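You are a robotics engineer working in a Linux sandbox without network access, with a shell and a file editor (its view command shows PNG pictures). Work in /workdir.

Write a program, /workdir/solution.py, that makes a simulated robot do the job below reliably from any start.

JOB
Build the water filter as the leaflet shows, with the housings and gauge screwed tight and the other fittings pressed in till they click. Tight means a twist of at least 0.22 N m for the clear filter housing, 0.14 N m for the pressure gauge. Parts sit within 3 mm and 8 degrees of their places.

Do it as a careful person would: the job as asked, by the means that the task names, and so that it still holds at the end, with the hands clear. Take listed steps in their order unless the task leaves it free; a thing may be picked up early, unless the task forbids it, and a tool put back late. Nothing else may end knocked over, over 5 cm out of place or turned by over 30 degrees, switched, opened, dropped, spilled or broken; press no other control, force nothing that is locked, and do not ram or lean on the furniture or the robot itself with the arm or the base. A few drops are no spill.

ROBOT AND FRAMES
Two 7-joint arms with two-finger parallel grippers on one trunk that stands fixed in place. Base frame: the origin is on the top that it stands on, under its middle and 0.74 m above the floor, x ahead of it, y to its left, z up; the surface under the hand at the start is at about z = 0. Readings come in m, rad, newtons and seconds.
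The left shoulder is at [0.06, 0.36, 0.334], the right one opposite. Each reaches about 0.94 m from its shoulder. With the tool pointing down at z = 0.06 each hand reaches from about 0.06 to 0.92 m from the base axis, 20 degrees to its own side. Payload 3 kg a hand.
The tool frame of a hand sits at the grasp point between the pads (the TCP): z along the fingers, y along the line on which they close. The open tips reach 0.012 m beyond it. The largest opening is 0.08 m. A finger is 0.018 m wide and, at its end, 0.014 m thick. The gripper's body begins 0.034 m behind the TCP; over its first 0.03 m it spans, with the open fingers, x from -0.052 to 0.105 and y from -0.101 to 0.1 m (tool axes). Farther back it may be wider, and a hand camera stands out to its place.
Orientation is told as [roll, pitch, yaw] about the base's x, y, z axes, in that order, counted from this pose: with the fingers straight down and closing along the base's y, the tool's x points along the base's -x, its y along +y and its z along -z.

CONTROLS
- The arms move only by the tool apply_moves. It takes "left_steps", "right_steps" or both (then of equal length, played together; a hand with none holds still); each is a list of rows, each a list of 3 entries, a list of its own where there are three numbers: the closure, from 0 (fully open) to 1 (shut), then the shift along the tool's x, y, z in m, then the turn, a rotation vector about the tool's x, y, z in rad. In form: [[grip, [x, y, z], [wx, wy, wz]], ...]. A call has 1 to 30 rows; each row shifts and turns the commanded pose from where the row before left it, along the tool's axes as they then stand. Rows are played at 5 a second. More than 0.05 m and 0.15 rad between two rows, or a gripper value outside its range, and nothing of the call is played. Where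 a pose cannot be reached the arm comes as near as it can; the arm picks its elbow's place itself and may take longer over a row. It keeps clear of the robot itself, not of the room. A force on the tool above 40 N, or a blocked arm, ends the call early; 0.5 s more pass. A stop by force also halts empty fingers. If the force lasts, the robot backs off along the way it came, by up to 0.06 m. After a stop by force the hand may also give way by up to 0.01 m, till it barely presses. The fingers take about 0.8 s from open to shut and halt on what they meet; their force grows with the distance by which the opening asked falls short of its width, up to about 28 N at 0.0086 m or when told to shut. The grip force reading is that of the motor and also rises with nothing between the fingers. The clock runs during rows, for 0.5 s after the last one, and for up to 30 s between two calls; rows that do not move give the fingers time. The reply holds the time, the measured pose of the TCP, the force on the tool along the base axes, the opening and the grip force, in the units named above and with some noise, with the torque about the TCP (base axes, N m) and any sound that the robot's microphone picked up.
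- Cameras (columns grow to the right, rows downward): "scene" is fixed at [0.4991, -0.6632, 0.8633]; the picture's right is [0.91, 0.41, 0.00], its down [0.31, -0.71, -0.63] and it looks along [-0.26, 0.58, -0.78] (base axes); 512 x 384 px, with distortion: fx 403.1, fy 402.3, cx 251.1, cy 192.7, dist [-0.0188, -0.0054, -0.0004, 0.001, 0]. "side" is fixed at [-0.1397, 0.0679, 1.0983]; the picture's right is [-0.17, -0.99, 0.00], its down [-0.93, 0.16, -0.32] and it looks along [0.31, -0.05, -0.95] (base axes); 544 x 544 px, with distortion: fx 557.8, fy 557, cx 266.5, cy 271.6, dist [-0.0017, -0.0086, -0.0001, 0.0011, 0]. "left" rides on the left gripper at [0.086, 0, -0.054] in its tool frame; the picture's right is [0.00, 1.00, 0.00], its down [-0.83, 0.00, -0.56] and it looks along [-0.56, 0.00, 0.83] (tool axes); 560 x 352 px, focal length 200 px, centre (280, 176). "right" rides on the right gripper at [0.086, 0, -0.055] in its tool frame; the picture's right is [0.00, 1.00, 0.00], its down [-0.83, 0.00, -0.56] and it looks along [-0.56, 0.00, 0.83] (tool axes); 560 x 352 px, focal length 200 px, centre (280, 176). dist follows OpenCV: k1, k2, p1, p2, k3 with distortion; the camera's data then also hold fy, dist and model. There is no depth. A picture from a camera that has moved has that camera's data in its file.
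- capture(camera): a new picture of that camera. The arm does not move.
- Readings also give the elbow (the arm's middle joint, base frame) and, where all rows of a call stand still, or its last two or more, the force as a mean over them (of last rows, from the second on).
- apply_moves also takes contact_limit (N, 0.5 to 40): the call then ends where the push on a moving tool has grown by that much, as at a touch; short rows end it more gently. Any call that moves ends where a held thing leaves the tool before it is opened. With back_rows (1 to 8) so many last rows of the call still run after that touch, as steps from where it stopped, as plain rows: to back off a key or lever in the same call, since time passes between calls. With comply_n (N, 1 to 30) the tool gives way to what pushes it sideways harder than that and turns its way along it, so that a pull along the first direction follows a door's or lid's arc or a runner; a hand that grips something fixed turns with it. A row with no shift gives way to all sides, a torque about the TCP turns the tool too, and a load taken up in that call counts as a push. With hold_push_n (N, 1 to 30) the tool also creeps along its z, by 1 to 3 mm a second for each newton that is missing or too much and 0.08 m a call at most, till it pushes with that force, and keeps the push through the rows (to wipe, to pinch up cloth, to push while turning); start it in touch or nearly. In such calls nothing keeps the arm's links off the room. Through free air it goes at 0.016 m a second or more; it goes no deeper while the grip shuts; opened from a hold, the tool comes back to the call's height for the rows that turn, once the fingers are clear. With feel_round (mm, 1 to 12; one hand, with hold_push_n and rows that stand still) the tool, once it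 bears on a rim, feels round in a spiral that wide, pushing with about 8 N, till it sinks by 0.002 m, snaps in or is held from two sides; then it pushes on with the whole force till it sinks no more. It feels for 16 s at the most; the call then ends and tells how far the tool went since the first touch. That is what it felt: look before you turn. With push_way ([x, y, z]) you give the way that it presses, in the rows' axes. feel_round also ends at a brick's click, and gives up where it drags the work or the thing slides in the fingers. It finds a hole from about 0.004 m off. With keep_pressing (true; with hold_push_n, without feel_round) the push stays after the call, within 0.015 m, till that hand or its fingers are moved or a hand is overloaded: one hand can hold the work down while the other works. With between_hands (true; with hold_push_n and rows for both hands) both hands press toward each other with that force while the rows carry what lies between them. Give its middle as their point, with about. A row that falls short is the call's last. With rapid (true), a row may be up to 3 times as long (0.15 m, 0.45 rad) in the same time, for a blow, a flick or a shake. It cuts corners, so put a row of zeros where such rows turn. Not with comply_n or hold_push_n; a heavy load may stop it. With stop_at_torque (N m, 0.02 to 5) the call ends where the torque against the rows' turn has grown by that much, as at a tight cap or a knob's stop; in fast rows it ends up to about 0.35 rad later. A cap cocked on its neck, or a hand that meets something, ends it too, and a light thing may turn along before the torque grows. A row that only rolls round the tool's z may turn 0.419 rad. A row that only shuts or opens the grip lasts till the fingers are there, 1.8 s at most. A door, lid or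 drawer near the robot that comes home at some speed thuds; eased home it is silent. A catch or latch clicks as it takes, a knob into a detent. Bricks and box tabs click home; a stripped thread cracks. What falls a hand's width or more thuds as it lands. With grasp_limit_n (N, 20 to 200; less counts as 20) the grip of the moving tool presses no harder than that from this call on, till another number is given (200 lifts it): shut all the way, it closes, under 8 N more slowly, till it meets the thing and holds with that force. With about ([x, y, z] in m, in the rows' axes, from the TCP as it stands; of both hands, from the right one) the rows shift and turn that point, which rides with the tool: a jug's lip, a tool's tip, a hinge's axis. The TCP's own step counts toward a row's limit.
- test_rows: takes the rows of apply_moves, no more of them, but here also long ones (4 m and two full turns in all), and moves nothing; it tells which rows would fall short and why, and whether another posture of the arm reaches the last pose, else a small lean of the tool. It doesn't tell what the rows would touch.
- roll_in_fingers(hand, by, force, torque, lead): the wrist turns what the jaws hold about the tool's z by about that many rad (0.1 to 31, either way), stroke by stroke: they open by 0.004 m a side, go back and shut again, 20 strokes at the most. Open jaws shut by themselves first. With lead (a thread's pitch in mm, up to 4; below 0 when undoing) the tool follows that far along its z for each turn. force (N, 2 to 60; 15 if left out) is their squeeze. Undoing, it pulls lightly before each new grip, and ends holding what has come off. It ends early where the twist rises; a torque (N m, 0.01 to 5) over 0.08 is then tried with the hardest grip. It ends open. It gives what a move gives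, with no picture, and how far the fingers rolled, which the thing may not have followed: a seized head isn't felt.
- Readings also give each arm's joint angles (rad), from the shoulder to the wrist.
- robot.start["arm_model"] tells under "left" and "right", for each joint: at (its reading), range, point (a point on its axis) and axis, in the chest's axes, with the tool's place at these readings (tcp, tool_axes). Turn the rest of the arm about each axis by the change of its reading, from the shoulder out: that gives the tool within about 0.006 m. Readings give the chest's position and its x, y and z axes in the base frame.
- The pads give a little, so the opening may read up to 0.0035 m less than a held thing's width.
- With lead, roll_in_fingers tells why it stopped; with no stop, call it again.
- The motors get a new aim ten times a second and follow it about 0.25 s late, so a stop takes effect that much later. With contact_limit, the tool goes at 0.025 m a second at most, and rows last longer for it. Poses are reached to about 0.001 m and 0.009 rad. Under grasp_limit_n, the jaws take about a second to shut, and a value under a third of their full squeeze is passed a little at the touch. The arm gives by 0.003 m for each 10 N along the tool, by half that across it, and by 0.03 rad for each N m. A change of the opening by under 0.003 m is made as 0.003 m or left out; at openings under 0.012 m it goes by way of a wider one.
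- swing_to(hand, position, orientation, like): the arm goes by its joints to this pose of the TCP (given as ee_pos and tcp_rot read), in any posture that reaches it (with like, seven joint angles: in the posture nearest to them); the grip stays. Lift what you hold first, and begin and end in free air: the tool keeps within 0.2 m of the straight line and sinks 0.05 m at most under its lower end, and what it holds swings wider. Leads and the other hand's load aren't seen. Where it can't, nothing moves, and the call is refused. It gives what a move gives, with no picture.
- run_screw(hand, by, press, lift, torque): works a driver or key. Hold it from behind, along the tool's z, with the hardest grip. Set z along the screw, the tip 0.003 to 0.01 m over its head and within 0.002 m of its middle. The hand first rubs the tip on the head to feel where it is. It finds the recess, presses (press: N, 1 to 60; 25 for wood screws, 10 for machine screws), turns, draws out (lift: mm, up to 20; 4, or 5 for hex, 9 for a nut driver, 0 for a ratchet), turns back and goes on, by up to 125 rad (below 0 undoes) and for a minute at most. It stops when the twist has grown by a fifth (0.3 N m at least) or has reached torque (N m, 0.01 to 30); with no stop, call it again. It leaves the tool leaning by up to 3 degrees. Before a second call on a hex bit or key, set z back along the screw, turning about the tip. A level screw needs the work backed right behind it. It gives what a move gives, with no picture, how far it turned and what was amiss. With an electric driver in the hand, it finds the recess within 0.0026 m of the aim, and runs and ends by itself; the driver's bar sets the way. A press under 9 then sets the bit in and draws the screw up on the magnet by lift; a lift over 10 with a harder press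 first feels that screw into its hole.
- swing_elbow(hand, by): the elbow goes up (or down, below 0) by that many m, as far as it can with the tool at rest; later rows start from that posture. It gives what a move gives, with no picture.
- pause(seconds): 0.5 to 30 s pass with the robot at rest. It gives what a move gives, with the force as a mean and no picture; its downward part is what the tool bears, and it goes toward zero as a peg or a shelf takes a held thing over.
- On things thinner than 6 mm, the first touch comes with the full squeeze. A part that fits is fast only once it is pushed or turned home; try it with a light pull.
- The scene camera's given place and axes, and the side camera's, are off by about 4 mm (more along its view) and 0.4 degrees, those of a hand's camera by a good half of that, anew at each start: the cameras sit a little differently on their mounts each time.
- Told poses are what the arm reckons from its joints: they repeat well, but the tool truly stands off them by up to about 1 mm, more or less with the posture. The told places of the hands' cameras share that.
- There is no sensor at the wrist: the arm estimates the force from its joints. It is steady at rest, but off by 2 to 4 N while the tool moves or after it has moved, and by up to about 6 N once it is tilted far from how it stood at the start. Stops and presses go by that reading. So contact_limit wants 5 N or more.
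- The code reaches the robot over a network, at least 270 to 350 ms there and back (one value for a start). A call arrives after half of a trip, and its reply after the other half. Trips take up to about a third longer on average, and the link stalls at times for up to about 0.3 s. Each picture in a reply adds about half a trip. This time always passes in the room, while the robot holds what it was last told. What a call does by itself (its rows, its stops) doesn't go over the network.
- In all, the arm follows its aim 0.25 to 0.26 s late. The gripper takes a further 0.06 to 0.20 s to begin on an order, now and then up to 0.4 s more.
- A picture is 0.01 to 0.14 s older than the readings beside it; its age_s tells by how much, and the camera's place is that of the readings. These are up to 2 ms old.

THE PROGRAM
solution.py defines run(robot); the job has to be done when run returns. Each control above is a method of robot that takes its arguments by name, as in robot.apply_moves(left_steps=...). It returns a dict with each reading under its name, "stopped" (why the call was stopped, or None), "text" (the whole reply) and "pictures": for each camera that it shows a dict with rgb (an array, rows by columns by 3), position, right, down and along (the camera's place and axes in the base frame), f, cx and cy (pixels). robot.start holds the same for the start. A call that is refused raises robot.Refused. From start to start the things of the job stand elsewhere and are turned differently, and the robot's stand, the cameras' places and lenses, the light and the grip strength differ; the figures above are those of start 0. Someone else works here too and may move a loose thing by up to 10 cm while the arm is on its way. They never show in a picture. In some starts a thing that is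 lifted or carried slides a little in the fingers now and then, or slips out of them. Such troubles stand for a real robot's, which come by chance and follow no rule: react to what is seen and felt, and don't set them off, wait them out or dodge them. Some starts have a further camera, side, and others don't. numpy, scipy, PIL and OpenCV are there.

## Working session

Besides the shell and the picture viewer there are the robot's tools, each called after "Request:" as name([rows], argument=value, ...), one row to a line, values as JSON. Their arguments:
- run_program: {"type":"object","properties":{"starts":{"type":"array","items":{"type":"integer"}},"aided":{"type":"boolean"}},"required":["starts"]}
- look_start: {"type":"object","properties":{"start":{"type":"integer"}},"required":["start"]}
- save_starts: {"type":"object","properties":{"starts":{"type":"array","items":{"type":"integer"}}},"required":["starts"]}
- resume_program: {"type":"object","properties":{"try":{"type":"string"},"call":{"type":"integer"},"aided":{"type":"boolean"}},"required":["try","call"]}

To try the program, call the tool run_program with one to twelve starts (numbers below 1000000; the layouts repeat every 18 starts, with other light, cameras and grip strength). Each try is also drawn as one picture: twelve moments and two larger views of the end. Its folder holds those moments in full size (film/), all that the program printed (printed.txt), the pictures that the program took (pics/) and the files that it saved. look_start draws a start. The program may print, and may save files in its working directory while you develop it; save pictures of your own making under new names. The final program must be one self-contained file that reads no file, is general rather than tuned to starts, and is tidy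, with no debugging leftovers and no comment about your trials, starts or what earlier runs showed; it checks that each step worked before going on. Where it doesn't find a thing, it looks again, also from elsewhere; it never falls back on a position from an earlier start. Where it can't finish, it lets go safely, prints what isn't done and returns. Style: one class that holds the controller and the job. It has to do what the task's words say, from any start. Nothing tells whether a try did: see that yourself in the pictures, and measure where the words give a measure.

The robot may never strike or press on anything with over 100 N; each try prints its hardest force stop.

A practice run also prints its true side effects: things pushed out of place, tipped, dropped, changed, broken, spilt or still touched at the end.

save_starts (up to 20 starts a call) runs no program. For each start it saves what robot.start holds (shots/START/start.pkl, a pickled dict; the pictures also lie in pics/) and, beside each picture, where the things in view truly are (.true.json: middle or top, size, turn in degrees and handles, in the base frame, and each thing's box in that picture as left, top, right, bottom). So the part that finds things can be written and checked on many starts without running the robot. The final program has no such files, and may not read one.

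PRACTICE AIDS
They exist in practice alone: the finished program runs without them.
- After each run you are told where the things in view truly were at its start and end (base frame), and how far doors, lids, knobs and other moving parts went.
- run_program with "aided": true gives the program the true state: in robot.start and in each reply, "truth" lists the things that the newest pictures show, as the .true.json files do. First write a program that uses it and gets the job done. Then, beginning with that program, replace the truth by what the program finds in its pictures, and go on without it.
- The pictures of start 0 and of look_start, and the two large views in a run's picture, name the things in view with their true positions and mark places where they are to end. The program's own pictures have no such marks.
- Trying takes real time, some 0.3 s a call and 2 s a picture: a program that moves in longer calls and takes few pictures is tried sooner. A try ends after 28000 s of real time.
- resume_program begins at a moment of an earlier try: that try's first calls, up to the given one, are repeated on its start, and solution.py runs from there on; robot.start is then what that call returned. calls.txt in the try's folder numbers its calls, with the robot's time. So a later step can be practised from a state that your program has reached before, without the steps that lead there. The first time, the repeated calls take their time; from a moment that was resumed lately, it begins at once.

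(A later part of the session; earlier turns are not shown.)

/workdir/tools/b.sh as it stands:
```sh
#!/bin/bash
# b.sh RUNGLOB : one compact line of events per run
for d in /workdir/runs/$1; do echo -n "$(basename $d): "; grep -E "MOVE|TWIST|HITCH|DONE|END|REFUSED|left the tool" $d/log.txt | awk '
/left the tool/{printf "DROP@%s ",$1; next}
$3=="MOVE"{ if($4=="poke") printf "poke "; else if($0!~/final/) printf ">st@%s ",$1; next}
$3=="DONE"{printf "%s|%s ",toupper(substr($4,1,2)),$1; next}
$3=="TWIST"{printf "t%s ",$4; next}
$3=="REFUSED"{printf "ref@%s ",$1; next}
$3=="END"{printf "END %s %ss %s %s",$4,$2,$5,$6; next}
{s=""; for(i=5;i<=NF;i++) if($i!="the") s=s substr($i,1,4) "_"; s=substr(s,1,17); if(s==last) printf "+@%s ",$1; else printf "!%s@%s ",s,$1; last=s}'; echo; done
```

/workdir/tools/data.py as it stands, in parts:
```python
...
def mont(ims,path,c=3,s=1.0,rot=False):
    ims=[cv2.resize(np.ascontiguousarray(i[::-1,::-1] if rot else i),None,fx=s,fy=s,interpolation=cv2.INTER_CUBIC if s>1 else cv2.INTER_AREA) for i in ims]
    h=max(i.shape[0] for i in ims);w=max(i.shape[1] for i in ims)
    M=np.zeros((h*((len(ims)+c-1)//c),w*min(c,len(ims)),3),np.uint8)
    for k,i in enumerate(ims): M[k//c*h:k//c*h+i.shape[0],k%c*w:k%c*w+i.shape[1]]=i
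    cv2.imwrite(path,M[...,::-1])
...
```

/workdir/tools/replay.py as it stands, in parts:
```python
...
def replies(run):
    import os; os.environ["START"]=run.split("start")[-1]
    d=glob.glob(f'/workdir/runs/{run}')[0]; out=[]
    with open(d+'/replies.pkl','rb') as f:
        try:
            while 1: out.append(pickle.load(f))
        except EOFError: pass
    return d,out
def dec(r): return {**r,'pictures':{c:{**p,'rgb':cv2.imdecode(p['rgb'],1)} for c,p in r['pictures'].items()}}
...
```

```bash
cd /workdir; cat src/34_search.py
```

```text
# --------------------------------------------------------- finding things

CLEAR_SCORE = {"base": 1.5, "leaflet": 1.6, "grey board": 1.3, "blue board": 1.45, "spout": 1.45, "elbow": 1.5,
               "stopper": 1.55}
PLAIN = ("white", "steel", "black")
MOUNT_DOUBT = (0.003, 0.003)


def grain_map(view):
    """How strongly, and along which doubled angle, edges run near each pixel."""
    xx, yy, xy = (cv2.transform(a * b, np.ones((1, 3))) for a, b in
                  ((view.slope_x, view.slope_x), (view.slope_y, view.slope_y), (view.slope_x, view.slope_y)))
    scale = view.free / (1.3 * cv2.GaussianBlur(xx + yy, (0, 0), 2.5) + 2 * view.faint ** 2)
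    return cv2.GaussianBlur(cv2.merge([(yy - xx) * scale, -2 * xy * scale]), (0, 0), 1.2)


def read_view(picture, mount, tool, opening):
    view = make_view(picture, mount, tool, opening)
    view.tones, view.grain = tone_map(view), grain_map(view)
    return view


@functools.lru_cache(None)
def probes(kind):
    """A few points of a thing's faces, edges and axes, enough to rate many poses quickly."""
    shape = SHAPES[kind]
    faces = skin(shape, 400)
    colours, picks, weights = np.array(faces.colours), [], []
    for colour in sorted(set(faces.colours) - {None}):
        own = np.flatnonzero(colours == colour)
        share = len(own) / len(colours)
        chosen = own[np.unique(np.linspace(0, len(own) - 1, 8 + int(90 * share)).astype(int))]
        picks += list(chosen)
        weights += [(share + 0.18) / len(chosen)] * len(chosen)
    main = "white" if kind == "gauge" else max(set(colours[picks]), key=list(colours).count)
    stride = 1 + (len(shape.points) + 2 * len(shape.side_rod)) // 110
    rims, side_rod = shape.points[::stride], shape.side_rod[::stride]
    ways = np.array([way for way in itertools.product((-1, 0, 1), repeat=3) if any(way)])
    open_to = np.array([cast(shape, shape.middle + way, rims - shape.middle - way, 0.15 * MM).min(1) > 1 for way in ways])
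    return Record(points=faces.points[picks], normals=faces.normals[picks], weights=np.array(weights) / sum(weights),
                  colours=colours[picks], main_colour=main, hull=np.vstack([faces.points[::4], rims]), rims=rims,
                  rim_ways=shape.tangents[::stride], ways=ways / np.linalg.norm(ways, axis=1)[:, None], open_to=open_to,
                  spine=shape.start[side_rod] + shape.axis[side_rod] * shape.side_height[::stride, None], side_rod=side_rod)


def rate_poses(kind, poses, views):
    """How well the colours and edges of the views agree with the thing at each pose; about 1 at best."""
    shape, probe = SHAPES[kind], probes(kind)
    total, weight = np.zeros(len(poses)), np.full(len(poses), 1e-6)
    tangents = np.float32(np.vstack([probe.rim_ways] + [shape.axis[probe.side_rod]] * 2).T)
    for view in views:
        height, width = view.tones.shape
        seen = inverse(camera_pose(view))[:3] @ poses
        eyes = np.float32(-np.einsum("nij,ni->nj", seen[:, :, :3], seen[:, :, 3]))
        turns, shifts = np.split(np.float32(lens_of(view) @ seen), [3], axis=2)

        def places(points):
            x, y, z = (turns @ np.float32(points) + shifts).transpose(1, 0, 2)
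            x, y = x / np.maximum(z, 1e-3), y / np.maximum(z, 1e-3)
            return x, y, np.int32(y.clip(0, height - 1) + 0.5) * width + np.int32(x.clip(0, width - 1) + 0.5)

        tones = view.tones.ravel()[places(probe.points.T)[2]]
        facing = np.maximum(eyes @ probe.normals.T - np.sum(probe.points * probe.normals, 1), 0) * probe.weights
        match = np.empty(tones.shape, np.float32)
        for colour in set(probe.colours):
            match[:, probe.colours == colour] = TONE_TABLE[colour][tones[:, probe.colours == colour]]
        shown = facing * (tones != UNSEEN) / (facing.sum(1, keepdims=True) + 1e-9)

        across = np.cross(shape.axis, eyes[:, None] - shape.start)
        across = (across * (shape.radius / (np.linalg.norm(across, axis=2) + 1e-9))[..., None])[:, probe.side_rod]
        edges = np.concatenate([np.broadcast_to(probe.rims, (len(poses),) + probe.rims.shape),
                                probe.spine + across, probe.spine - across], 1)
        x, y, index = places(edges.transpose(0, 2, 1))
        dx, dy, dz = (turns @ tangents).transpose(1, 0, 2)
        dx, dy = dx - x * dz, dy - y * dz
        run = np.hypot(dx, dy) + 1e-9
        grain = view.grain.reshape(-1, 2)[index]
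        along = (grain[..., 0] * (dx * dx - dy * dy) + grain[..., 1] * 2 * dx * dy) / run ** 2
        run[:, :len(probe.rims)] *= probe.open_to[np.argmax((eyes - shape.middle) @ probe.ways.T, 1)]

        nearness = 1 / np.linalg.norm(eyes - shape.middle, axis=1).clip(0.15) ** 2
        run /= run.sum(1, keepdims=True)
        total += nearness * (0.5 * np.sum(shown * match, 1) + np.sum(run * along, 1))
        weight += nearness * (0.1 + 0.9 * np.maximum(shown.sum(1), 0.9 * np.sum(run * view.free.ravel()[index], 1)))
    return total / weight


def floor_under(points, things):
    """The height of the base's deck for points over it, else that of the table."""
    bases = [thing for thing in things if thing.kind == "base"]
    return DECK * MM * (room_round(bases, points * (1, 1, 0) + 0.02 * Z, 0.005) < 0.005)


def twins_of(kind, things):
    """The middles of the known things that could be taken for one of this kind."""
    return [middle_of(thing) for thing in things if thing.kind == kind or {thing.kind, kind} == set(SOCKETS)]


def telltale_map(view, kind, others):
    """How much each pixel beside the bulky things looks like the thing, by its colour or, for the spout, its streaks."""
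    colour, bare = probes(kind).main_colour, view.free.copy()
    image = TONE_TABLE[colour][view.tones]
    if kind == "gauge":
        image += 2 * TONE_TABLE["brass"][view.tones]
    if kind == "spout":
        shade = np.uint8(45 * np.log(view.rgb + 8))
        streaks = cv2.absdiff(shade, cv2.medianBlur(shade, 21)).max(2).clip(5, 15) - np.float32(5)
        image = cv2.blur(np.sqrt(image) * streaks / 10, (3, 3))
    for thing in others:
        if thing.kind in ("housing", "leaflet", *COLLARS) or thing.kind == "base" and colour in PLAIN:
            corners = carry(thing.pose, probes(thing.kind).hull)
            corners = corners[local(camera_pose(view), corners)[:, 2] > 0.03]
            if len(corners):
                cv2.fillConvexPoly(bare, cv2.convexHull(np.int32(project(view, corners))), 0)
    return cv2.merge([image * bare, bare])


def ballot(kind, views, low, high, others, step, heights):
    """A grid of points over an area, and for each how well the views agree that the thing is there."""
    columns, rows = size = tuple(np.int32((np.subtract(high, low)[:2]) / step) + 1)
    spots = np.stack(np.meshgrid(low[0] + step * np.arange(columns), low[1] + step * np.arange(rows), heights), -1)
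    tally = np.zeros((rows, columns, len(heights), 2), np.float32)
    for view in views:
        image, camera = telltale_map(view, kind, others), lens_of(view) @ inverse(camera_pose(view))[:3]
        for k, height in enumerate(heights):
            plane = camera @ np.array([[step, 0, low[0]], [0, step, low[1]], [0, 0, height], [0, 0, 1]])
            tally[:, :, k] += cv2.warpPerspective(image, plane, size, flags=cv2.WARP_INVERSE_MAP | cv2.INTER_LINEAR)
    return spots, tally[..., 0] / (tally[..., 1] + 0.5)


def lying_poses(kind, views, low, high, others):
    """Guesses for the spout lying flat: for each way round, where its hook covers the most votes."""
    step, poses = 0.003, []
    if kind == "spout":
        spots, votes = ballot(kind, views, low, high, others, step, [0.012])
        for heading, side in itertools.product(spins(90), (-1, 1)):
            axes = heading @ turn(side * math.pi / 2 * X)
            line = np.int32(np.round(probes(kind).spine @ axes[:2].T / step))
            cover = sum(np.roll(votes, (-y, -x), (0, 1)) for x, y in line)
            poses.append(frame(spots.reshape(-1, 3)[cover.argmax()], axes))
    return poses


def patches(kind, views, low, high, others):
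    """Yields clusters of points with many votes for the thing, the likeliest first."""
    reach = SHAPES[kind].reach
    step, top = max(0.003, reach / 15), 1.6 * min(reach, 0.06)
    heights = np.arange(0.005, top + DECK * MM * (kind not in FURNITURE), top / 8)
    spots, votes = ballot(kind, views, low, high, others, step, heights)
    votes **= 2
    likely = votes > 0.05
    votes[likely] *= room_round([t for t in others if "board" not in t.kind], spots[likely]) > 0.004
    votes[likely] *= spots[likely][:, 2] < floor_under(spots[likely], others) + top
    for twin in twins_of(kind, others):
        votes *= np.linalg.norm(spots[..., :2] - twin[:2], axis=3) > (0.14 if kind in SOCKETS else 0.04)
    wider = cv2.getStructuringElement(cv2.MORPH_ELLIPSE, (2 * int(1.1 * reach / step) + 1,) * 2)
    peaks = cv2.morphologyEx(cv2.GaussianBlur(votes, (0, 0), 0.25 * reach / step), cv2.MORPH_TOPHAT, wider).max(2)
    while peaks.max() > 0.005:
        away = np.linalg.norm(spots[..., 0, :2] - spots[np.unravel_index(peaks.argmax(), peaks.shape)][0, :2], axis=2)
        peaks[away < reach] = 0
        yield spots[away < 0.8 * reach].reshape(-1, 3), votes[away < 0.8 * reach].ravel().astype(float) ** 2 + 1e-9


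def scatter(kind, spots, votes, count, others, dice):
    """Random poses of a thing at rest that pass through the spots."""
    probe = probes(kind)
    yaw, spin = dice.uniform(-math.pi, math.pi, (2, count))
    draw = dice.random(count) * (kind not in FURNITURE)
    tilt = np.where(draw < 0.25, 0, np.where(draw < 0.65, math.pi / 2, np.arccos(dice.uniform(-1, 1, count))))
    spin = np.where(draw < 0.65, np.sign(spin) * tilt, spin)
    yaw = yaw / 5 - math.pi / 2 if kind in FURNITURE and kind != "base" else yaw
    poses = np.tile(np.eye(4), (count, 1, 1))
    poses[:, :3, :3] = Rotation.from_euler("ZYZ", np.column_stack([yaw, tilt, spin])).as_matrix()
    anchors = dice.choice(probe.points[probe.colours == probe.main_colour], (12, count)).mean(0)
    through = dice.choice(spots, (12, count), p=votes / votes.sum()).mean(0)
    poses[:, :3, 3] = through - np.einsum("nij,nj->ni", poses[:, :3, :3], anchors)
    poses[:, 2, 3] += floor_under(through, others) + dice.uniform(0, 0.016, count) - foot_of(kind, poses)
    poses[:, 2, 3] *= kind not in FURNITURE
    return poses


def foot_of(kind, poses):
    return (poses[..., 2, :3] @ probes(kind).hull.T).min(-1) + poses[..., 2, 3]


def landmarks(kind, poses):
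    """Points of a thing that tell its poses apart, whatever its turn about a round axis."""
    shape = SHAPES[kind]
    ways = [Z, -Z] + [X] * (kind not in ROUND)
    return (poses[:, :3, :3] @ (shape.middle + 0.7 * shape.reach * np.array(ways)).T + poses[:, :3, 3:]).reshape(len(poses), -1)


def climb(kind, poses, rate, dice, keep=15, rounds=11):
    """Improves the best of the poses by ever smaller random steps. Gives a few unlike ones, the best first."""
    shape, flat = SHAPES[kind], kind in FURNITURE
    scores = rate(poses)
    for stage in np.linspace(0, 1, rounds):
        marks, open_scores, best = landmarks(kind, poses), scores.copy(), []
        while len(best) < keep * 0.2 ** stage and np.isfinite(open_scores.max()):
            best.append(open_scores.argmax())
            open_scores[np.linalg.norm(marks - marks[best[-1]], axis=1) < 0.6 * shape.reach] = -np.inf
        poses, scores = poses[best], scores[best]
        if stage == 1:
            return poses
        young = np.repeat(poses, 14 * keep // max(len(poses), keep // 3), 0)
        steps = 0.25 * 0.25 ** stage * dice.standard_t(3, (len(young), 6)) * (dice.random((len(young), 6)) < 0.6)
        steps *= (0.08, 0.08, 0, 0, 0, 0.5) if flat else np.append(shape.half.clip(0.012, 0.04), (1.3, 1.3, 1.3))
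        change = np.tile(np.eye(4), (len(young), 1, 1))
        change[:, :3, :3] = Rotation.from_rotvec(steps[:, 3:]).as_matrix()
        pivots = dice.choice(probes(kind).points, (2, len(young))).mean(0)
        change[:, :3, 3] = steps[:, :3] + pivots - np.einsum("nij,nj->ni", change[:, :3, :3], pivots)
        young = young @ change
        poses, scores = np.concatenate([poses, young]), np.concatenate([scores, rate(young)])


def leeway(shift, spin, axes=np.eye(3)):
    """How far a pose may be off: metres along and radians about the given axes."""
    return np.kron(np.eye(2), axes) * np.concatenate([np.ones(3) * shift, np.ones(3) * spin])


def refine(sightings, spreads=(2.5, 2, 1.5, 1, 1), mounts=()):
    """Moves things, and camera mounts, within their leeway till their outlines lie on the pictures' edges.

    A sighting is a view and a thing with shape, pose, leeway and screens. Each thing is also given
    `fit`, the share of its outline that lies on an edge, and `shown`, the length of that outline.
    """
    things = list({id(thing): thing for _, thing in sightings}.values())
    columns = {id(item): 6 * k + np.arange(6) for k, item in enumerate(things + list(mounts))}
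    moved = np.zeros(6 * len(columns))
    for spread in spreads:
        stiffness, pull = np.eye(len(moved)), -moved
        for thing in things:
            thing.fit, thing.shown = 0.0, 1e-9
        for view, thing in sightings:
            points, pixels, normals = trace(view, thing.shape, thing.pose, thing.screens)
            if len(points) < 4:
                continue
            offsets, clear = find_edges(view, pixels, normals, spread)
            rates, camera = pixel_rates(view, points, normals), camera_pose(view)
            slopes = np.hstack([rates, np.cross(points - carry(thing.pose, thing.shape.middle), rates)]) @ thing.leeway
            index = columns[id(thing)]
            if id(view.mount) in columns:
                turning = np.cross(points - camera[:3, 3], rates)
                slopes = np.hstack([slopes, -np.hstack([rates, turning]) @ leeway(*MOUNT_DOUBT, camera[:3, :3])])
                index = np.concatenate([index, columns[id(view.mount)]])
            weights = clear / (1 + (offsets / (0.6 * spread)) ** 2) ** 2 / (0.5 + spread) ** 2 * min(1, 150 / len(points))
            stiffness[np.ix_(index, index)] += slopes.T @ (slopes * weights[:, None])
            pull[index] += slopes.T @ (weights * offsets)
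            zoom = np.linalg.norm(rates, axis=1) * MM
            thing.fit += np.sum(zoom * clear / (1 + (offsets / (0.8 + 0.3 * zoom)) ** 4))
            thing.shown += zoom.sum()
        step = np.linalg.solve(stiffness, pull)
        moved += step
        for thing in things:
            change = thing.leeway @ step[columns[id(thing)]]
            thing.pose = shifted(turned(thing.pose, turn(change[3:]), carry(thing.pose, thing.shape.middle)), change[:3])
            thing.fit /= thing.shown
        for mount in mounts:
            change = leeway(*MOUNT_DOUBT) @ step[columns[id(mount)]]
            mount.error = mount.error @ frame(change[:3], turn(change[3:]))


def make_thing(kind, pose, play=None, screens=()):
    return Record(kind=kind, shape=SHAPES[kind], pose=pose, leeway=play, screens=list(screens), fit=0.0, shown=0.0)


def middle_of(thing):
    return carry(thing.pose, thing.shape.middle)


def room_round(things, points, enough=0.03):
    """Distances from points to the nearest of the things, as far as they are under `enough`."""
    room = np.full(len(points), enough)
    for thing in things:
        own = local(thing.pose, points)
        near = np.flatnonzero(np.all(np.abs(own - thing.shape.middle) < thing.shape.half + enough, 1))
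        if len(near):
            room[near] = np.minimum(room[near], clearance(thing.shape, own[near]))
    return room


def best_views(views, place, count=5):
    ranked = sorted(views, key=lambda view: length(camera_pose(view)[:3, 3] - place) + (not in_sight(view, place[None])[0]))
    return ranked[:count]


def socket_feet(kind, things):
    """Where the foot of a fitting is when it stands in one of the boards' sockets."""
    stem, radius = STEMS.get(kind, (0, 0))
    return [carry(thing.pose, np.array([x, y, top - stem]) * MM) for thing in things
            for x, y, top, bore in SOCKETS.get(thing.kind, ()) if 0 < bore - radius < 1]


def likely_poses(kind, things, dice):
    """Guesses for the things whose colour alone does not give them away."""
    if kind == "leaflet":
        return [frame((x, y, 0), turn(yaw * Z)) for x, y, yaw in dice.uniform((0.45, -0.2, -1.75), (0.75, 0.3, -1.4), (600, 3))]
    return [frame(foot, turn(spin * Z) @ turn(0.06 * Y)) for foot in socket_feet(kind, things)
            for spin in np.arange(0, 2 * math.pi, 0.1) if kind == "spout"]


def resting(kind, others):
    """A rating of how natural poses are for a thing at rest, and the leeway that it has there."""
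    feet = np.reshape(socket_feet(kind, others), (-1, 1, 3))
    twins = np.reshape(twins_of(kind, others), (-1, 1, 3))
    apart = 0.22 if kind in SOCKETS else 0.02 if kind == "ring" else 0.045

    def natural(poses):
        foot, middles = foot_of(kind, poses), poses[:, :3, :3] @ SHAPES[kind].middle + poses[:, :3, 3]
        floor, upright = floor_under(middles, others), poses[:, 2, 2] > 0.98
        afloat = np.clip(foot - floor - 0.018, 0, 0.005) + np.maximum(-0.002 - foot, 0)
        averted = (poses[:, 0, 1] < 0.7) * (kind in FURNITURE[1:])
        propped = (middles[:, 2] > floor + 0.04) * ~upright * (kind == "spout")
        socketed = np.exp(-np.sum((poses[:, :3, 3] - feet) ** 2, 2) / 0.003 ** 2).sum(0) * upright
        taken = np.sum(np.linalg.norm(middles - twins, axis=2) < apart, 0)
        return 0.03 * (poses[:, 2, 2] > 0.99) + 0.3 * socketed - 0.4 * propped - 20 * afloat - averted - taken

    return natural, leeway((0.01, 0.01, 0), 0.05 * Z) if kind in FURNITURE else leeway(0.004, 0.15)


def circle(radius, height, count):
    return np.array([radius * spin[:, 0] + height * Z for spin in spins(count)]) * MM


def doubts_about(thing, views, others):
    """What speaks against a find: it lies in or behind other things, or, being the spout, it shows no streaks."""
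    hull = carry(thing.pose, probes(thing.kind).hull)
    shown, framed = (np.mean([in_sight(view, hull, screens) for view in views]) for screens in (others, ()))
    doubts = min(0.3, 2 * np.mean(room_round(others, hull) < -0.003)) + 0.5 * max(0, 0.5 - shown / (framed + 1e-9))
    if thing.kind == "spout":
        leaflets, spine = [other for other in others if other.kind == "leaflet"], carry(thing.pose, probes("spout").spine)
        streaks = [sample(telltale_map(view, "spout", leaflets), project(view, spine))[:, 0] for view in views]
        doubts += 1.5 * max(0, 0.3 - np.mean(streaks) / (framed + 1e-9))
    return doubts


def settle(kind, poses, views, others, dice):
    """The thing at the best pose to be reached from the guesses, with a `score` of about 1 if it is there."""
    def rate(poses):
        return rate_poses(kind, poses, views) + natural(poses)

    natural, play = resting(kind, others)
    views = best_views(views, carry(poses.mean(0), SHAPES[kind].middle), 10 if kind == "leaflet" else 5)
    found = [make_thing(kind, pose, play, others) for pose in climb(kind, poses, rate, dice)]
    for thing in found:
        refine([(view, thing) for view in views])
        halo = middle_of(thing) + 1.2 * thing.shape.reach * np.array([level(k * math.pi / 8) for k in range(16)])
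        alike = np.mean([TONE_TABLE[probes(kind).main_colour][tones_at(view, halo)] for view in views])
        evidence = rate(thing.pose[None])[0] + thing.fit - 0.4 * alike
        thing.score = evidence / CLEAR_SCORE.get(kind, 1.75) - doubts_about(thing, views, others)
    return max(found, key=lambda thing: thing.score)


def right_way_round(thing, views):
    """A thing's pose; that of the knob is turned over if its dark bore shows at the other end."""
    votes = 0
    for view, (height, way) in itertools.product(views * (thing.kind == "knob"), ((0, -1), (19, 1))):
        face = carry(thing.pose, np.vstack([circle(1.5, height, 8), circle(8.5, height, 8)]))
        facing = way * unit(camera_pose(view)[:3, 3] - face[0]) @ thing.pose[:3, 2]
        if facing > 0.25 and in_sight(view, face, thing.screens).all():
            light = sample(view.rgb, project(view, face)).mean(1)
            votes += way * facing * (min(light[:8].min() / np.median(light[8:]), 1) - 0.8)
    return thing.pose @ turned(np.eye(4), turn(math.pi * X), thing.shape.middle) if votes < 0 else thing.pose


def search(kind, views, low, high, others, dice, hints=(), tries=6):
    """Looks for a thing within an area, first at the hinted poses. Gives the best match, or None."""
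    found = [settle(kind, np.array(hints), views, others, dice)] if len(hints) else []
    for spots, votes in itertools.islice(patches(kind, views, low, high, others), tries):
        if any(thing.score > 0.9 for thing in found):
            break
        found.append(settle(kind, scatter(kind, spots, votes, 600, others, dice), views, others, dice))
    best = max(found, key=lambda thing: thing.score, default=None)
    if best:
        again = scatter(kind, middle_of(best)[None], np.ones(1), 900 if best.score < 1 else 200, others, dice)
        flips = [best.pose @ turned(np.eye(4), turn(math.pi * axis), best.shape.middle + slide * MM * Z)
                 for axis in ([Z] if kind in FURNITURE else [X, Y, Z, unit(X + Z), unit(X - Z)])
                 for slide in (-14, -9, -4, 0, 4)]
        best = settle(kind, np.concatenate([again, flips, [best.pose]]), views, others, dice)
    return best


def pad_sighting(view):
    """The open fingers in their own camera's picture: they show how that camera sits on its mount."""
    pads = Record(shape=PAD_LINES, pose=view.tool, leeway=leeway(1e-4, 0), screens=[])
    return Record(**{**vars(view), "free": np.ones_like(view.free)}), pads


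def table_edge(views, origin, outward, span):
    """How far from the origin the wooden top ends in one direction, judged over a strip to the left of that line."""
    steps = np.arange(0, 0.6, 0.004)
    spots = origin + steps[:, None, None] * outward + np.linspace(0, span, 40)[:, None] * np.cross(Z, outward)
    tones = np.array([tones_at(view, spots) for view in views])
    wooden = (TONE_TABLE["wood"] + TONE_TABLE["orange"])[tones] - 0.3 * (tones != UNSEEN)
    return steps[np.argmax(np.cumsum(wooden.sum((0, 2))))]
```

```bash
cd /workdir/tools; export OMP_NUM_THREADS=1; sed -n '1,30p' pics.py; grep -n "capture" ../runs/025_start178/log.txt | awk '$2>=693' | awk '{printf "%s ",$2}'; echo; grep -n "capture" ../runs/025_start174/log.txt | awk '$2>=671 && $2<=686' | awk '{printf "%s ",$2}'
```

```text
"""pics.py RUN call[:x0,y0,x1,y1] ... : montage of a run's pictures by my call numbers"""
import sys; from replay import *; from data import mont
d,R=replies(sys.argv[1]); ims=[]
for a in sys.argv[2:]:
    n,_,box=a.partition(':'); im=list(dec(R[int(n)][2])['pictures'].values())[0]['rgb']
    if box: x0,y0,x1,y1=map(int,box.split(',')); im=im[y0:y1,x0:x1]
    im=np.clip(im*(245/np.percentile(im,99.5)),0,255).astype(np.uint8); k=560/im.shape[1]
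    ims.append(cv2.putText(cv2.resize(im,None,fx=k,fy=k,interpolation=cv2.INTER_CUBIC),n,(4,16),0,.6,(255,0,255),2))
mont(ims,'/tmp/p.png',2 if len(ims)<5 else 3)
693 697 699 702 704 706 708 710 712 714 716 719 721 723 725 732 734 737 
676 678 680 685 
```

```bash
cd /workdir/tools; export OMP_NUM_THREADS=1; python pics.py 025_start178 697 702 704 708 710 712 714 716 719 && cp /tmp/p.png /tmp/p1.png; python pics.py 025_start174 676 678 680 685
```

```text
(no output)
```

View /tmp/p1.png

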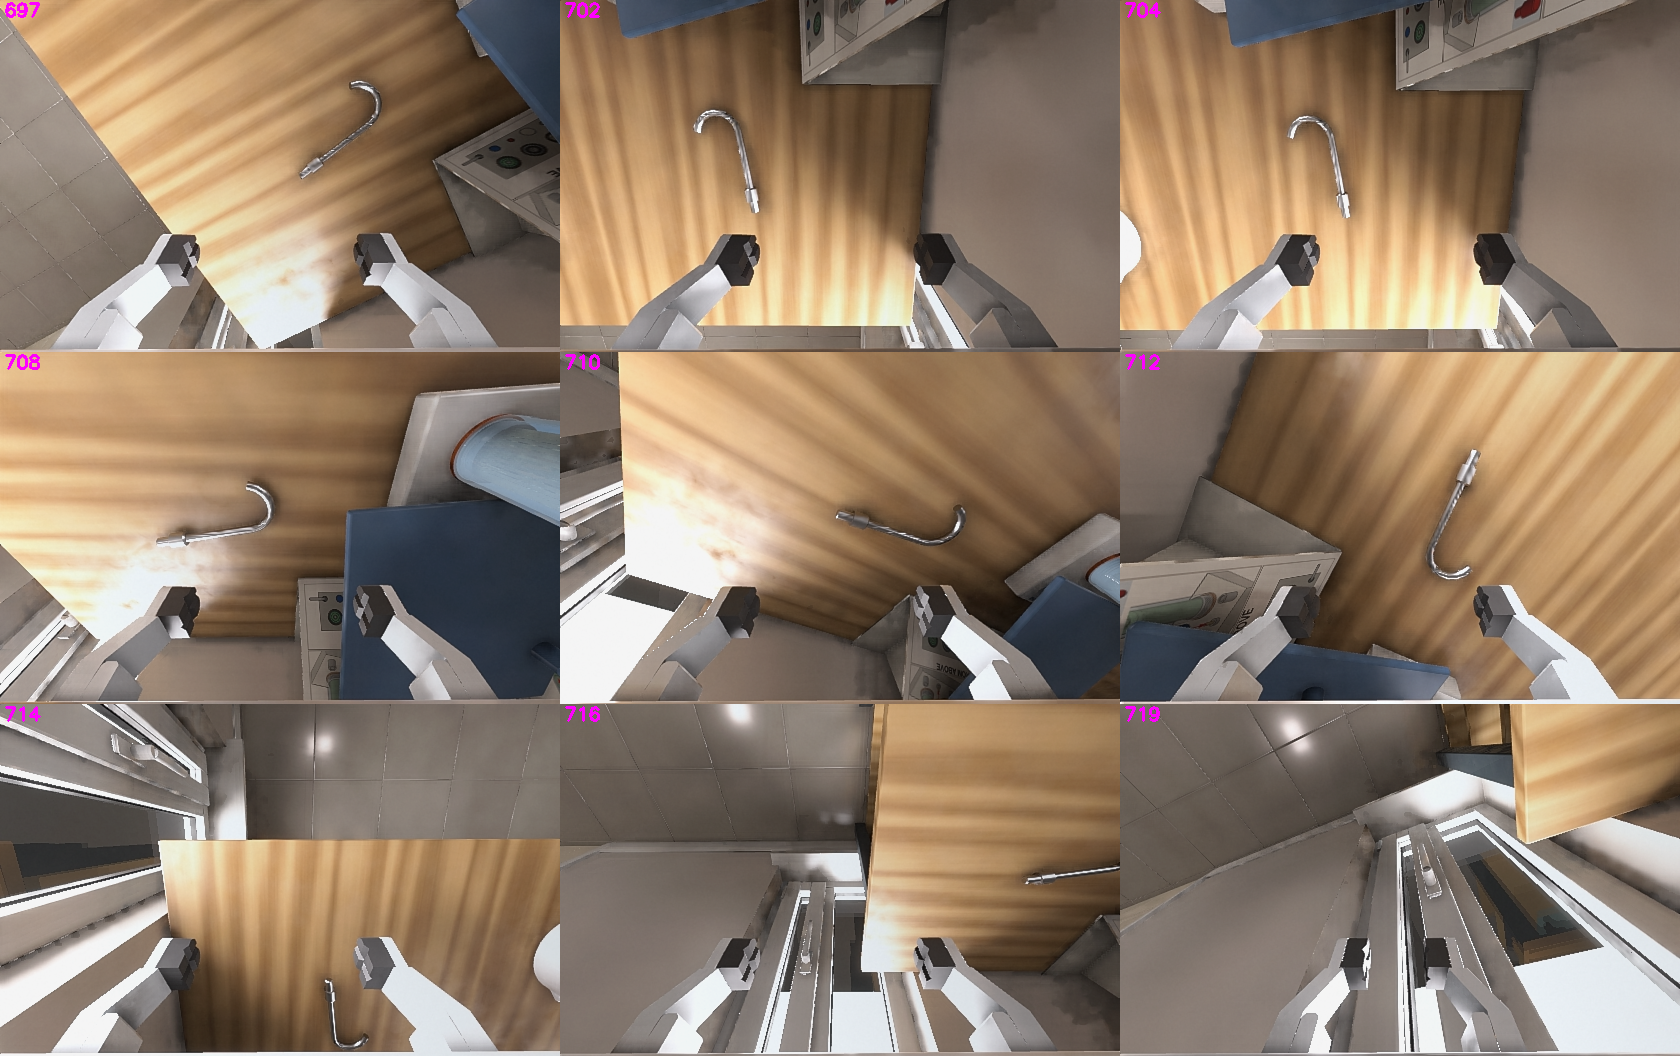

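View /tmp/p.png

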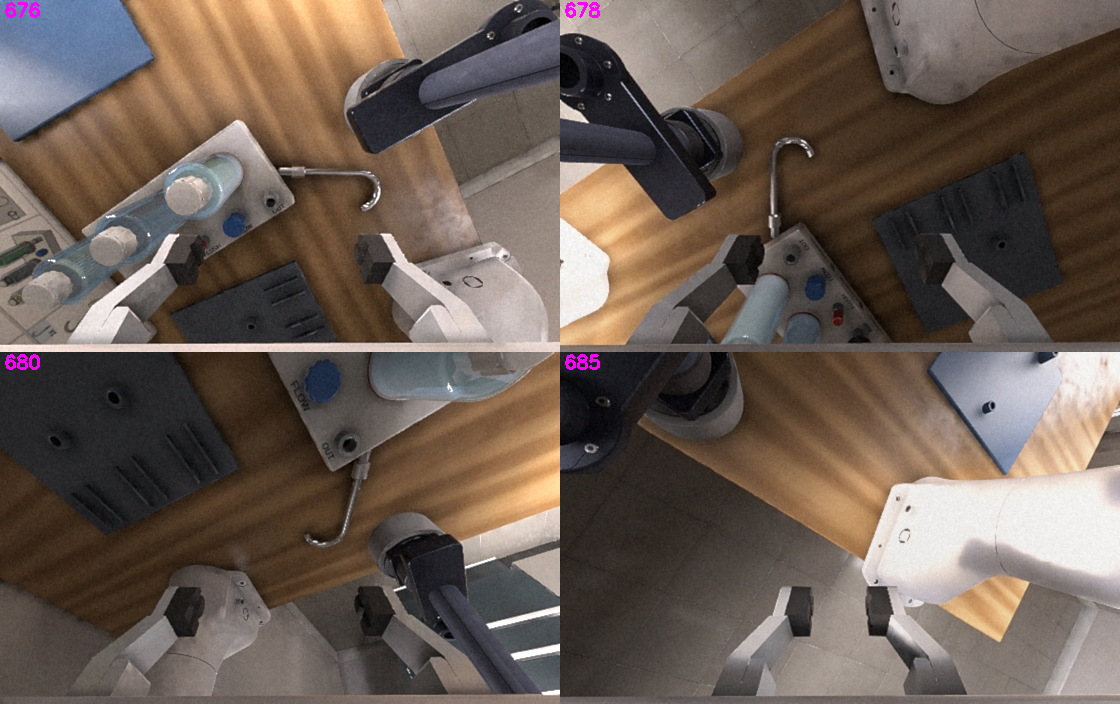

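```bash
cd /workdir; tools/b.sh "025_start178"; grep -E "held|prior|HITCH|MOVE|left the tool" runs/025_start178/log.txt | awk '$1>560 && $1<690' | cut -c1-200
```

```text
025_start178: RI|46 poke poke RI|87 RI|117 CR|135 !blac_slip_out_of_@147 BL|175 GR|191 t0.37 t0.59 HO|237 t0.54 HO|273 t0.54 HO|314 >st@314 !elbo_slip_out_of_@326 >st@335 >st@350 ref@353 !arm_did_not_get_t@354 >st@354 +@356 poke !elbo_is_not_wher_@363 >st@372 >st@387 EL|418 t0.99 GA|482 ST|501 KN|518 !spou_slip_out_of_@530 >st@538 !spou_did_not_go_i@577 >st@577 +@608 >st@608 !spou_is_not_wher_@631 !spou_need_anot_st@653 +@656 !spou_did_not_go_i@664 +@673 +@682 >st@682 !spou_is_not_wher_@693 !spou_has_move_a_l@719 +@721 >st@721 !fing_did_not_get_@728 !ther_is_no_way_to@737 END 13 1564.2s cpu146 real2379
 577 1236.5 HITCH RuntimeError the spout did not go in 
 577 1236.5 MOVE spout held -> left [417.1 242.8 140.5] tilt59 op27 c15.6  w9 z103 gc6.0 cpu101 real1952
 580 1243.1     prior spout [444.3 232.8 236.6] err[-0.7 8.8 -3.4] tilt 1.2/4 yaw 5.2/-9.0
 580 1243.1     held spout s0.95 f0.44 [443.9 231.5 237.3] err[-1.1 7.5 -2.7] tilt 0.5/4 yaw 3.0/-9.0
 582 1244.9     prior spout [443.9 232.8 146.3] err[-0.1 8.8 -3.7] tilt 0.7/4 yaw 5.0/-9.0
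 582 1244.9     held spout s0.98 f0.50 [443.1 231.3 148.0] err[-0.9 7.3 -2.0] tilt 0.2/4 yaw 1.5/-9.0
 608 1307.7 HITCH RuntimeError the spout did not go in 
 608 1307.7 MOVE spout held -> left [481.2 -245.7 112.8] tilt59 op27 c17.9  w9 z102 gc6.0 cpu106 real2094
 611 1315.4     prior spout [507.9 -256.7 208.5] err[-0.1 6.3 -7.5] tilt 0.4/4 yaw 3.4/-4.0
 611 1315.4     held spout s0.85 f0.50 [508.4 -257.2 208.6] err[0.4 5.8 -7.4] tilt 0.8/4 yaw 3.2/-4.0
 613 1317.3     prior spout [507.4 -257.0 122.1] err[0.4 6.0 -6.9] tilt 0.6/5 yaw 0.2/-8.0
 613 1317.3     held spout s0.67 f0.34 [507.7 -255.8 124.6] err[0.7 7.2 -4.4] tilt 0.5/5 yaw 2.1/-8.0
 627 1346.2 MOVE spout left [481.9 -259.4 125.6] tilt30 op61 c0.6 -> left [417.4 230.0 150.6] tilt30 op61 c0.7 final w9 z115 gc0.5 cpu107 real2131
 631 1352.7 HITCH RuntimeError the spout is not where it was 
 640 1367.2 MOVE spout right [491.0 -257.7 126.0] tilt28 op61 c0.7 -> right [417.4 230.0 150.6] tilt30 op61 c0.6 final w9 z115 gc0.5 cpu108 real2148
 651 1389.6     prior spout [415.9 256.1 234.5] err[-8.1 -12.9 -10.5] tilt 0.5/23 yaw 92.7/99.0
 651 1389.6     held spout s0.63 f0.36 [415.5 256.6 234.3] err[-8.5 -12.4 -10.7] tilt 1.0/23 yaw 92.0/99.0
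 653 1391.5     prior spout [420.5 257.4 147.5] err[-7.5 -11.6 -8.5] tilt 0.7/23 yaw 93.7/100.0
 653 1391.5     held spout s0.69 f0.43 [420.9 258.0 114.5] err[-7.1 -11.0 -41.5] tilt 0.8/23 yaw 93.9/100.0
 653 1391.5 HITCH RuntimeError the spout needs another stance 
 653 1391.5 MOVE spout held -> right [420.8 232.2 183.7] tilt30 op61 c0.6 final w9 z148 gc0.5 cpu109 real2173
 656 1395.2     prior spout [418.8 258.2 267.8] err[-8.2 -12.8 -9.2] tilt 0.3/22 yaw 93.3/99.0
 656 1395.2     held spout s0.67 f0.37 [417.3 257.0 267.7] err[-9.7 -14.0 -9.3] tilt 0.6/22 yaw 92.9/99.0
 656 1395.2 HITCH RuntimeError the spout needs another stance 
 656 1395.2 MOVE spout held -> right [422.2 233.6 150.7] tilt30 op61 c0.6 final w9 z115 gc0.5 cpu110 real2178
 658 1397.3     prior spout [420.3 259.4 235.1] err[-7.7 -12.6 -8.9] tilt 0.4/23 yaw 93.7/100.0
 658 1397.3     held spout s0.60 f0.32 [419.3 259.9 235.1] err[-8.7 -12.1 -8.9] tilt 0.2/23 yaw 94.0/100.0
 660 1399.2     prior spout [420.1 258.4 146.5] err[-6.9 -12.6 -9.5] tilt 0.9/23 yaw 93.6/100.0
 660 1399.2     held spout s0.61 f0.36 [419.4 259.3 145.8] err[-7.6 -11.7 -10.2] tilt 0.3/23 yaw 93.7/100.0
 664 1410.6 HITCH RuntimeError the spout did not go in 
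 664 1410.6 MOVE spout held -> right [420.9 231.8 151.3] tilt30 op61 c12.6 final w9 z116 gc0.5 cpu110 real2197
 667 1413.4     prior spout [420.0 257.4 235.2] err[-7.0 -12.6 -9.8] tilt 0.5/23 yaw 93.2/99.0
 667 1413.4     held spout s0.66 f0.40 [418.5 258.5 234.4] err[-8.5 -11.5 -10.6] tilt 0.7/23 yaw 93.5/99.0
 669 1415.3     prior spout [420.3 258.3 147.3] err[-7.7 -12.7 -9.7] tilt 1.2/23 yaw 93.3/100.0
 669 1415.3     held spout s0.65 f0.37 [419.4 258.4 147.4] err[-8.6 -12.6 -9.6] tilt 0.8/23 yaw 93.3/100.0
 673 1426.8 HITCH RuntimeError the spout did not go in 
 673 1426.8 MOVE spout held -> right [421.4 232.5 150.4] tilt30 op61 c24.6 final w9 z115 gc0.5 cpu111 real2214
 676 1429.5     prior spout [419.9 258.4 234.1] err[-7.1 -12.6 -9.9] tilt 0.1/22 yaw 93.4/100.0
 676 1429.5     held spout s0.65 f0.40 [418.9 259.0 234.8] err[-8.1 -12.0 -9.2] tilt 0.6/22 yaw 93.3/100.0
 678 1431.3     prior spout [420.6 258.2 145.7] err[-7.4 -12.8 -9.3] tilt 0.6/23 yaw 93.5/100.0
 678 1431.3     held spout s0.62 f0.35 [419.5 258.4 145.8] err[-8.5 -12.6 -9.2] tilt 0.5/23 yaw 93.3/100.0
 682 1442.5 HITCH RuntimeError the spout did not go in 
 682 1442.5 MOVE spout held -> right [481.3 -258.1 126.0] tilt30 op61 c28.0  w9 z115 gc0.5 cpu115 real2240
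 685 1449.7     prior spout [507.0 -258.3 209.6] err[-12.0 7.7 -9.4] tilt 0.6/22 yaw 0.4/7.0
 685 1449.7     held spout s0.46 f0.31 [506.6 -258.6 209.5] err[-12.4 7.4 -9.5] tilt 0.7/22 yaw 0.2/7.0
 687 1451.4     prior spout [507.6 -257.1 122.8] err[-12.4 7.9 -9.2] tilt 0.3/23 yaw 0.2/6.0
 687 1451.4     held spout s0.39 f0.29 [506.9 -256.8 122.8] err[-13.1 8.2 -9.2] tilt 0.5/23 yaw 0.9/6.0
 689 1457.3 MOVE spout left [481.2 -256.8 125.8] tilt30 op61 c0.6 -> left [420.6 232.5 150.4] tilt30 op61 c0.7 final w9 z115 gc0.5 cpu115 real2258
```

```bash
cd /workdir; cat src/36_track.py; grep -n "walls\|berth\|\"robot\"" src/20_models.py
```

```text
WIDE_SPREADS = (5, 4, 3, 2, 1.5, 1, 1)
RESTING_PLAY = leeway((0.003, 0.003, 0.0003), 0.03)


def refit(kind, pose, views, play, screens=(), spreads=(3, 2.5, 2, 1.5, 1, 1)):
    """The thing as the views show it near a known pose, with a `score` of about 1 if it is there."""
    thing = make_thing(kind, pose, play, screens)
    refine([(view, thing) for view in views], spreads)
    thing.score = (rate_poses(kind, thing.pose[None], views)[0] + thing.fit) / CLEAR_SCORE.get(kind, 1.75)
    return thing


def refit_near(kind, pose, views, play, screens, spreads=(3, 2.5, 2, 1.5, 1, 1)):
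    """As refit, but the thing may also have slid along by a centimetre or so."""
    seen = refit(kind, pose, views, play, screens, spreads)
    if seen.score > 0.9:
        return seen
    slides = np.array([shifted(pose, (x * MM, y * MM, 0)) for x, y in itertools.product(range(-12, 13), repeat=2)])
    slid = refit(kind, slides[rate_poses(kind, slides, views).argmax()], views, play, screens)
    return slid if slid.score > max(seen.score + 0.15, 0.7) else seen


def pinched_wall(tool):
    """Where the fingers hold a ring, for a pose of the tool in its frame."""
    return np.array([0, math.copysign(26.8, tool[1, 3]), 2]) * MM


def refit_held(kind, grip, view, dice):
    """A held part as its hand's camera shows it. It may have turned between the pads or, more likely, slid.

    It slides the way that was down at some time since it was taken. A ring may sag instead. The spout's
    distance from the camera is hard to see, so a change of that needs more evidence.
    """
    def oddity(poses):
        moves = ((poses @ np.append(local(pose, pivot), 1))[:, :3] - pivot) @ axes
        turns = Rotation.from_matrix(poses[:, :3, :3] @ pose[:3, :3].T).as_rotvec() @ axes * (1, 1, kind not in ROUND)
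        aside = moves[:, None] - (moves @ downs[:30].T).clip(0)[..., None] * downs[:30]
        still, slid = (np.log1p((sizes / spreads[:3]) ** 2) @ (depthwise, 1, 1) for sizes in (moves, aside))
        spun = np.log1p((turns / spreads[3:]) ** 2) @ (1, depthwise, 1)
        return 0.03 * (np.minimum(still, 2.3 + slid.min(1)) + spun)

    def fitted(guess):
        play = leeway(1.6 * spreads[:3], spreads[3:], axes)
        play[:3, 3:] = np.cross(play[3:, 3:].T, carry(guess, SHAPES[kind].middle) - pivot).T
        return refit(kind, guess, [view], play, (), (4, 3, 2.5, 2, 1.5, 1))

    pose, across, depthwise = view.tool @ inverse(grip.first), view.tool[:3, 1], 3 if kind == "spout" else 1
    pivot = carry(pose, pinched_wall(grip.first)) if kind == "ring" else view.tool[:3, 3]
    ahead = unit(np.cross(across, Z))
    axes = np.column_stack([ahead, across, np.cross(ahead, across)])
    spreads = np.array([0.0015, 0.0007, 0.0015, min(grip.wobble, 0.015), grip.wobble, 0.03])
    x, _, z = view.tool[:3, :3] @ grip.down @ axes
    angles = math.atan2(x, -z) * dice.uniform(-1, 2, 400).clip(0, 1)
    downs = np.column_stack([np.sin(angles), 0 * angles, -np.cos(angles)])
    part, fingers = (points @ axes @ downs.T for points in
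                     (carry(pose, probes(kind).hull), carry(view.tool, FINGER_POINTS)))
    steps = dice.standard_t(2, (900, 6)) * spreads * (1, 0, 1, 0, 1, kind not in ROUND) * (dice.random((900, 6)) < 0.7)
    steps[:, 2] = steps[:, 2].clip(None, 0.008)
    if kind == "ring":
        steps[500:, 3:] = dice.uniform(-1, 1, (400, 3)) * (0.9, 0.25, 0.15)
    else:
        steps[500:, :3] += downs * dice.uniform(0.004, np.clip(fingers.max(0) - part.min(0), 0.005, 0.035))[:, None]
    guesses = np.array([shifted(turned(pose, turn(axes @ step[3:]), pivot), axes @ step[:3]) for step in steps])
    merits = rate_poses(kind, guesses, [view]) - oddity(guesses)
    picks = [*np.argsort(-merits[:500])[[0, 3, 10]], *500 + np.argsort(-merits[500:])[[0, 5]]]
    return max(map(fitted, [pose, view.tool @ inverse(grip.pose), *guesses[picks]]),
               key=lambda thing: thing.score - oddity(thing.pose[None])[0])


def refit_ring(seat, views, screens):
    """A ring round its collar as the views show it, once as down on its seat and once as hung up on one side.

    Its `match` tells how well it accounts for all the orange round the collar.
    """
    def fitted(pose, play):
        ring, expected = refit("ring", pose, views, play, screens), []
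        line = carry(ring.pose, circle(26.8, 2, 120))
        for view, points in zip(views, zones):
            gaps = project(view, points)[:, None] - project(view, line[in_sight(view, line, screens)])
            gaps *= local(camera_pose(view), pose[:3, 3])[2] / view.focal / 0.002
            expected += list(np.exp(-np.sum(gaps ** 2, 2)).max(1, initial=0))
        ring.match = orange @ expected / math.sqrt((np.dot(expected, expected) + 1) * (orange @ orange + 5))
        ring.score = ring.match + ring.fit
        return ring

    zone = carry(seat, np.vstack([circle(r, z, 60) for r in range(23, 32, 2) for z in range(1, 22, 4)]))
    zones, middle = [zone[in_sight(view, zone)] for view in views], carry(seat, SHAPES["ring"].middle)
    orange = (TONE_TABLE["orange"] + TONE_TABLE["red"])[np.concatenate(list(map(tones_at, views, zones)))]
    askew = [shifted(turned(seat, turn(0.28 * spin[:, 0]), middle), 0.0085 * Z) for spin in spins(12)]
    return (fitted(seat, leeway((0.001, 0.001, 0.0004), 0.01)),
            max((fitted(pose, leeway(0.001, 0.05)) for pose in askew), key=lambda ring: ring.score))
79:    "robot": make_shape([rod(0, 75, 48), rod((0, 0, 75), (-120, 0, 1030), 20)]
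82:    "berth": make_shape([rod((60, y, 40), (60, y, 430), 95) for y in (-360, 360)]),
83:    "walls": make_shape([], [block((0, -1700, 0), (150, 150, 1500)), block((-1200, 0, 0), (150, 150, 1500))], 1.0),
```

```bash
cd /workdir/tools; export OMP_NUM_THREADS=1; python - <<'E'
from replay import *; from data import mont
ims=[]
for run,calls in (('025_start172',(457,459,461)),('025_start176',(519,522,526)),('025_start177',(430,433,437))):
    d,R=replies(run)
    for n in calls:
        while R[n][0]!='capture': n-=1
        im=list(dec(R[n][2])['pictures'].values())[0]['rgb']
        im=np.clip(im*(245/np.percentile(im,99.5)),0,255).astype(np.uint8)
        ims.append(cv2.putText(im.copy(),run[-3:]+' '+str(n),(4,16),0,.6,(255,0,255),2))
mont(ims,'/tmp/p.png',3)
E
```

```text
(no output)
```

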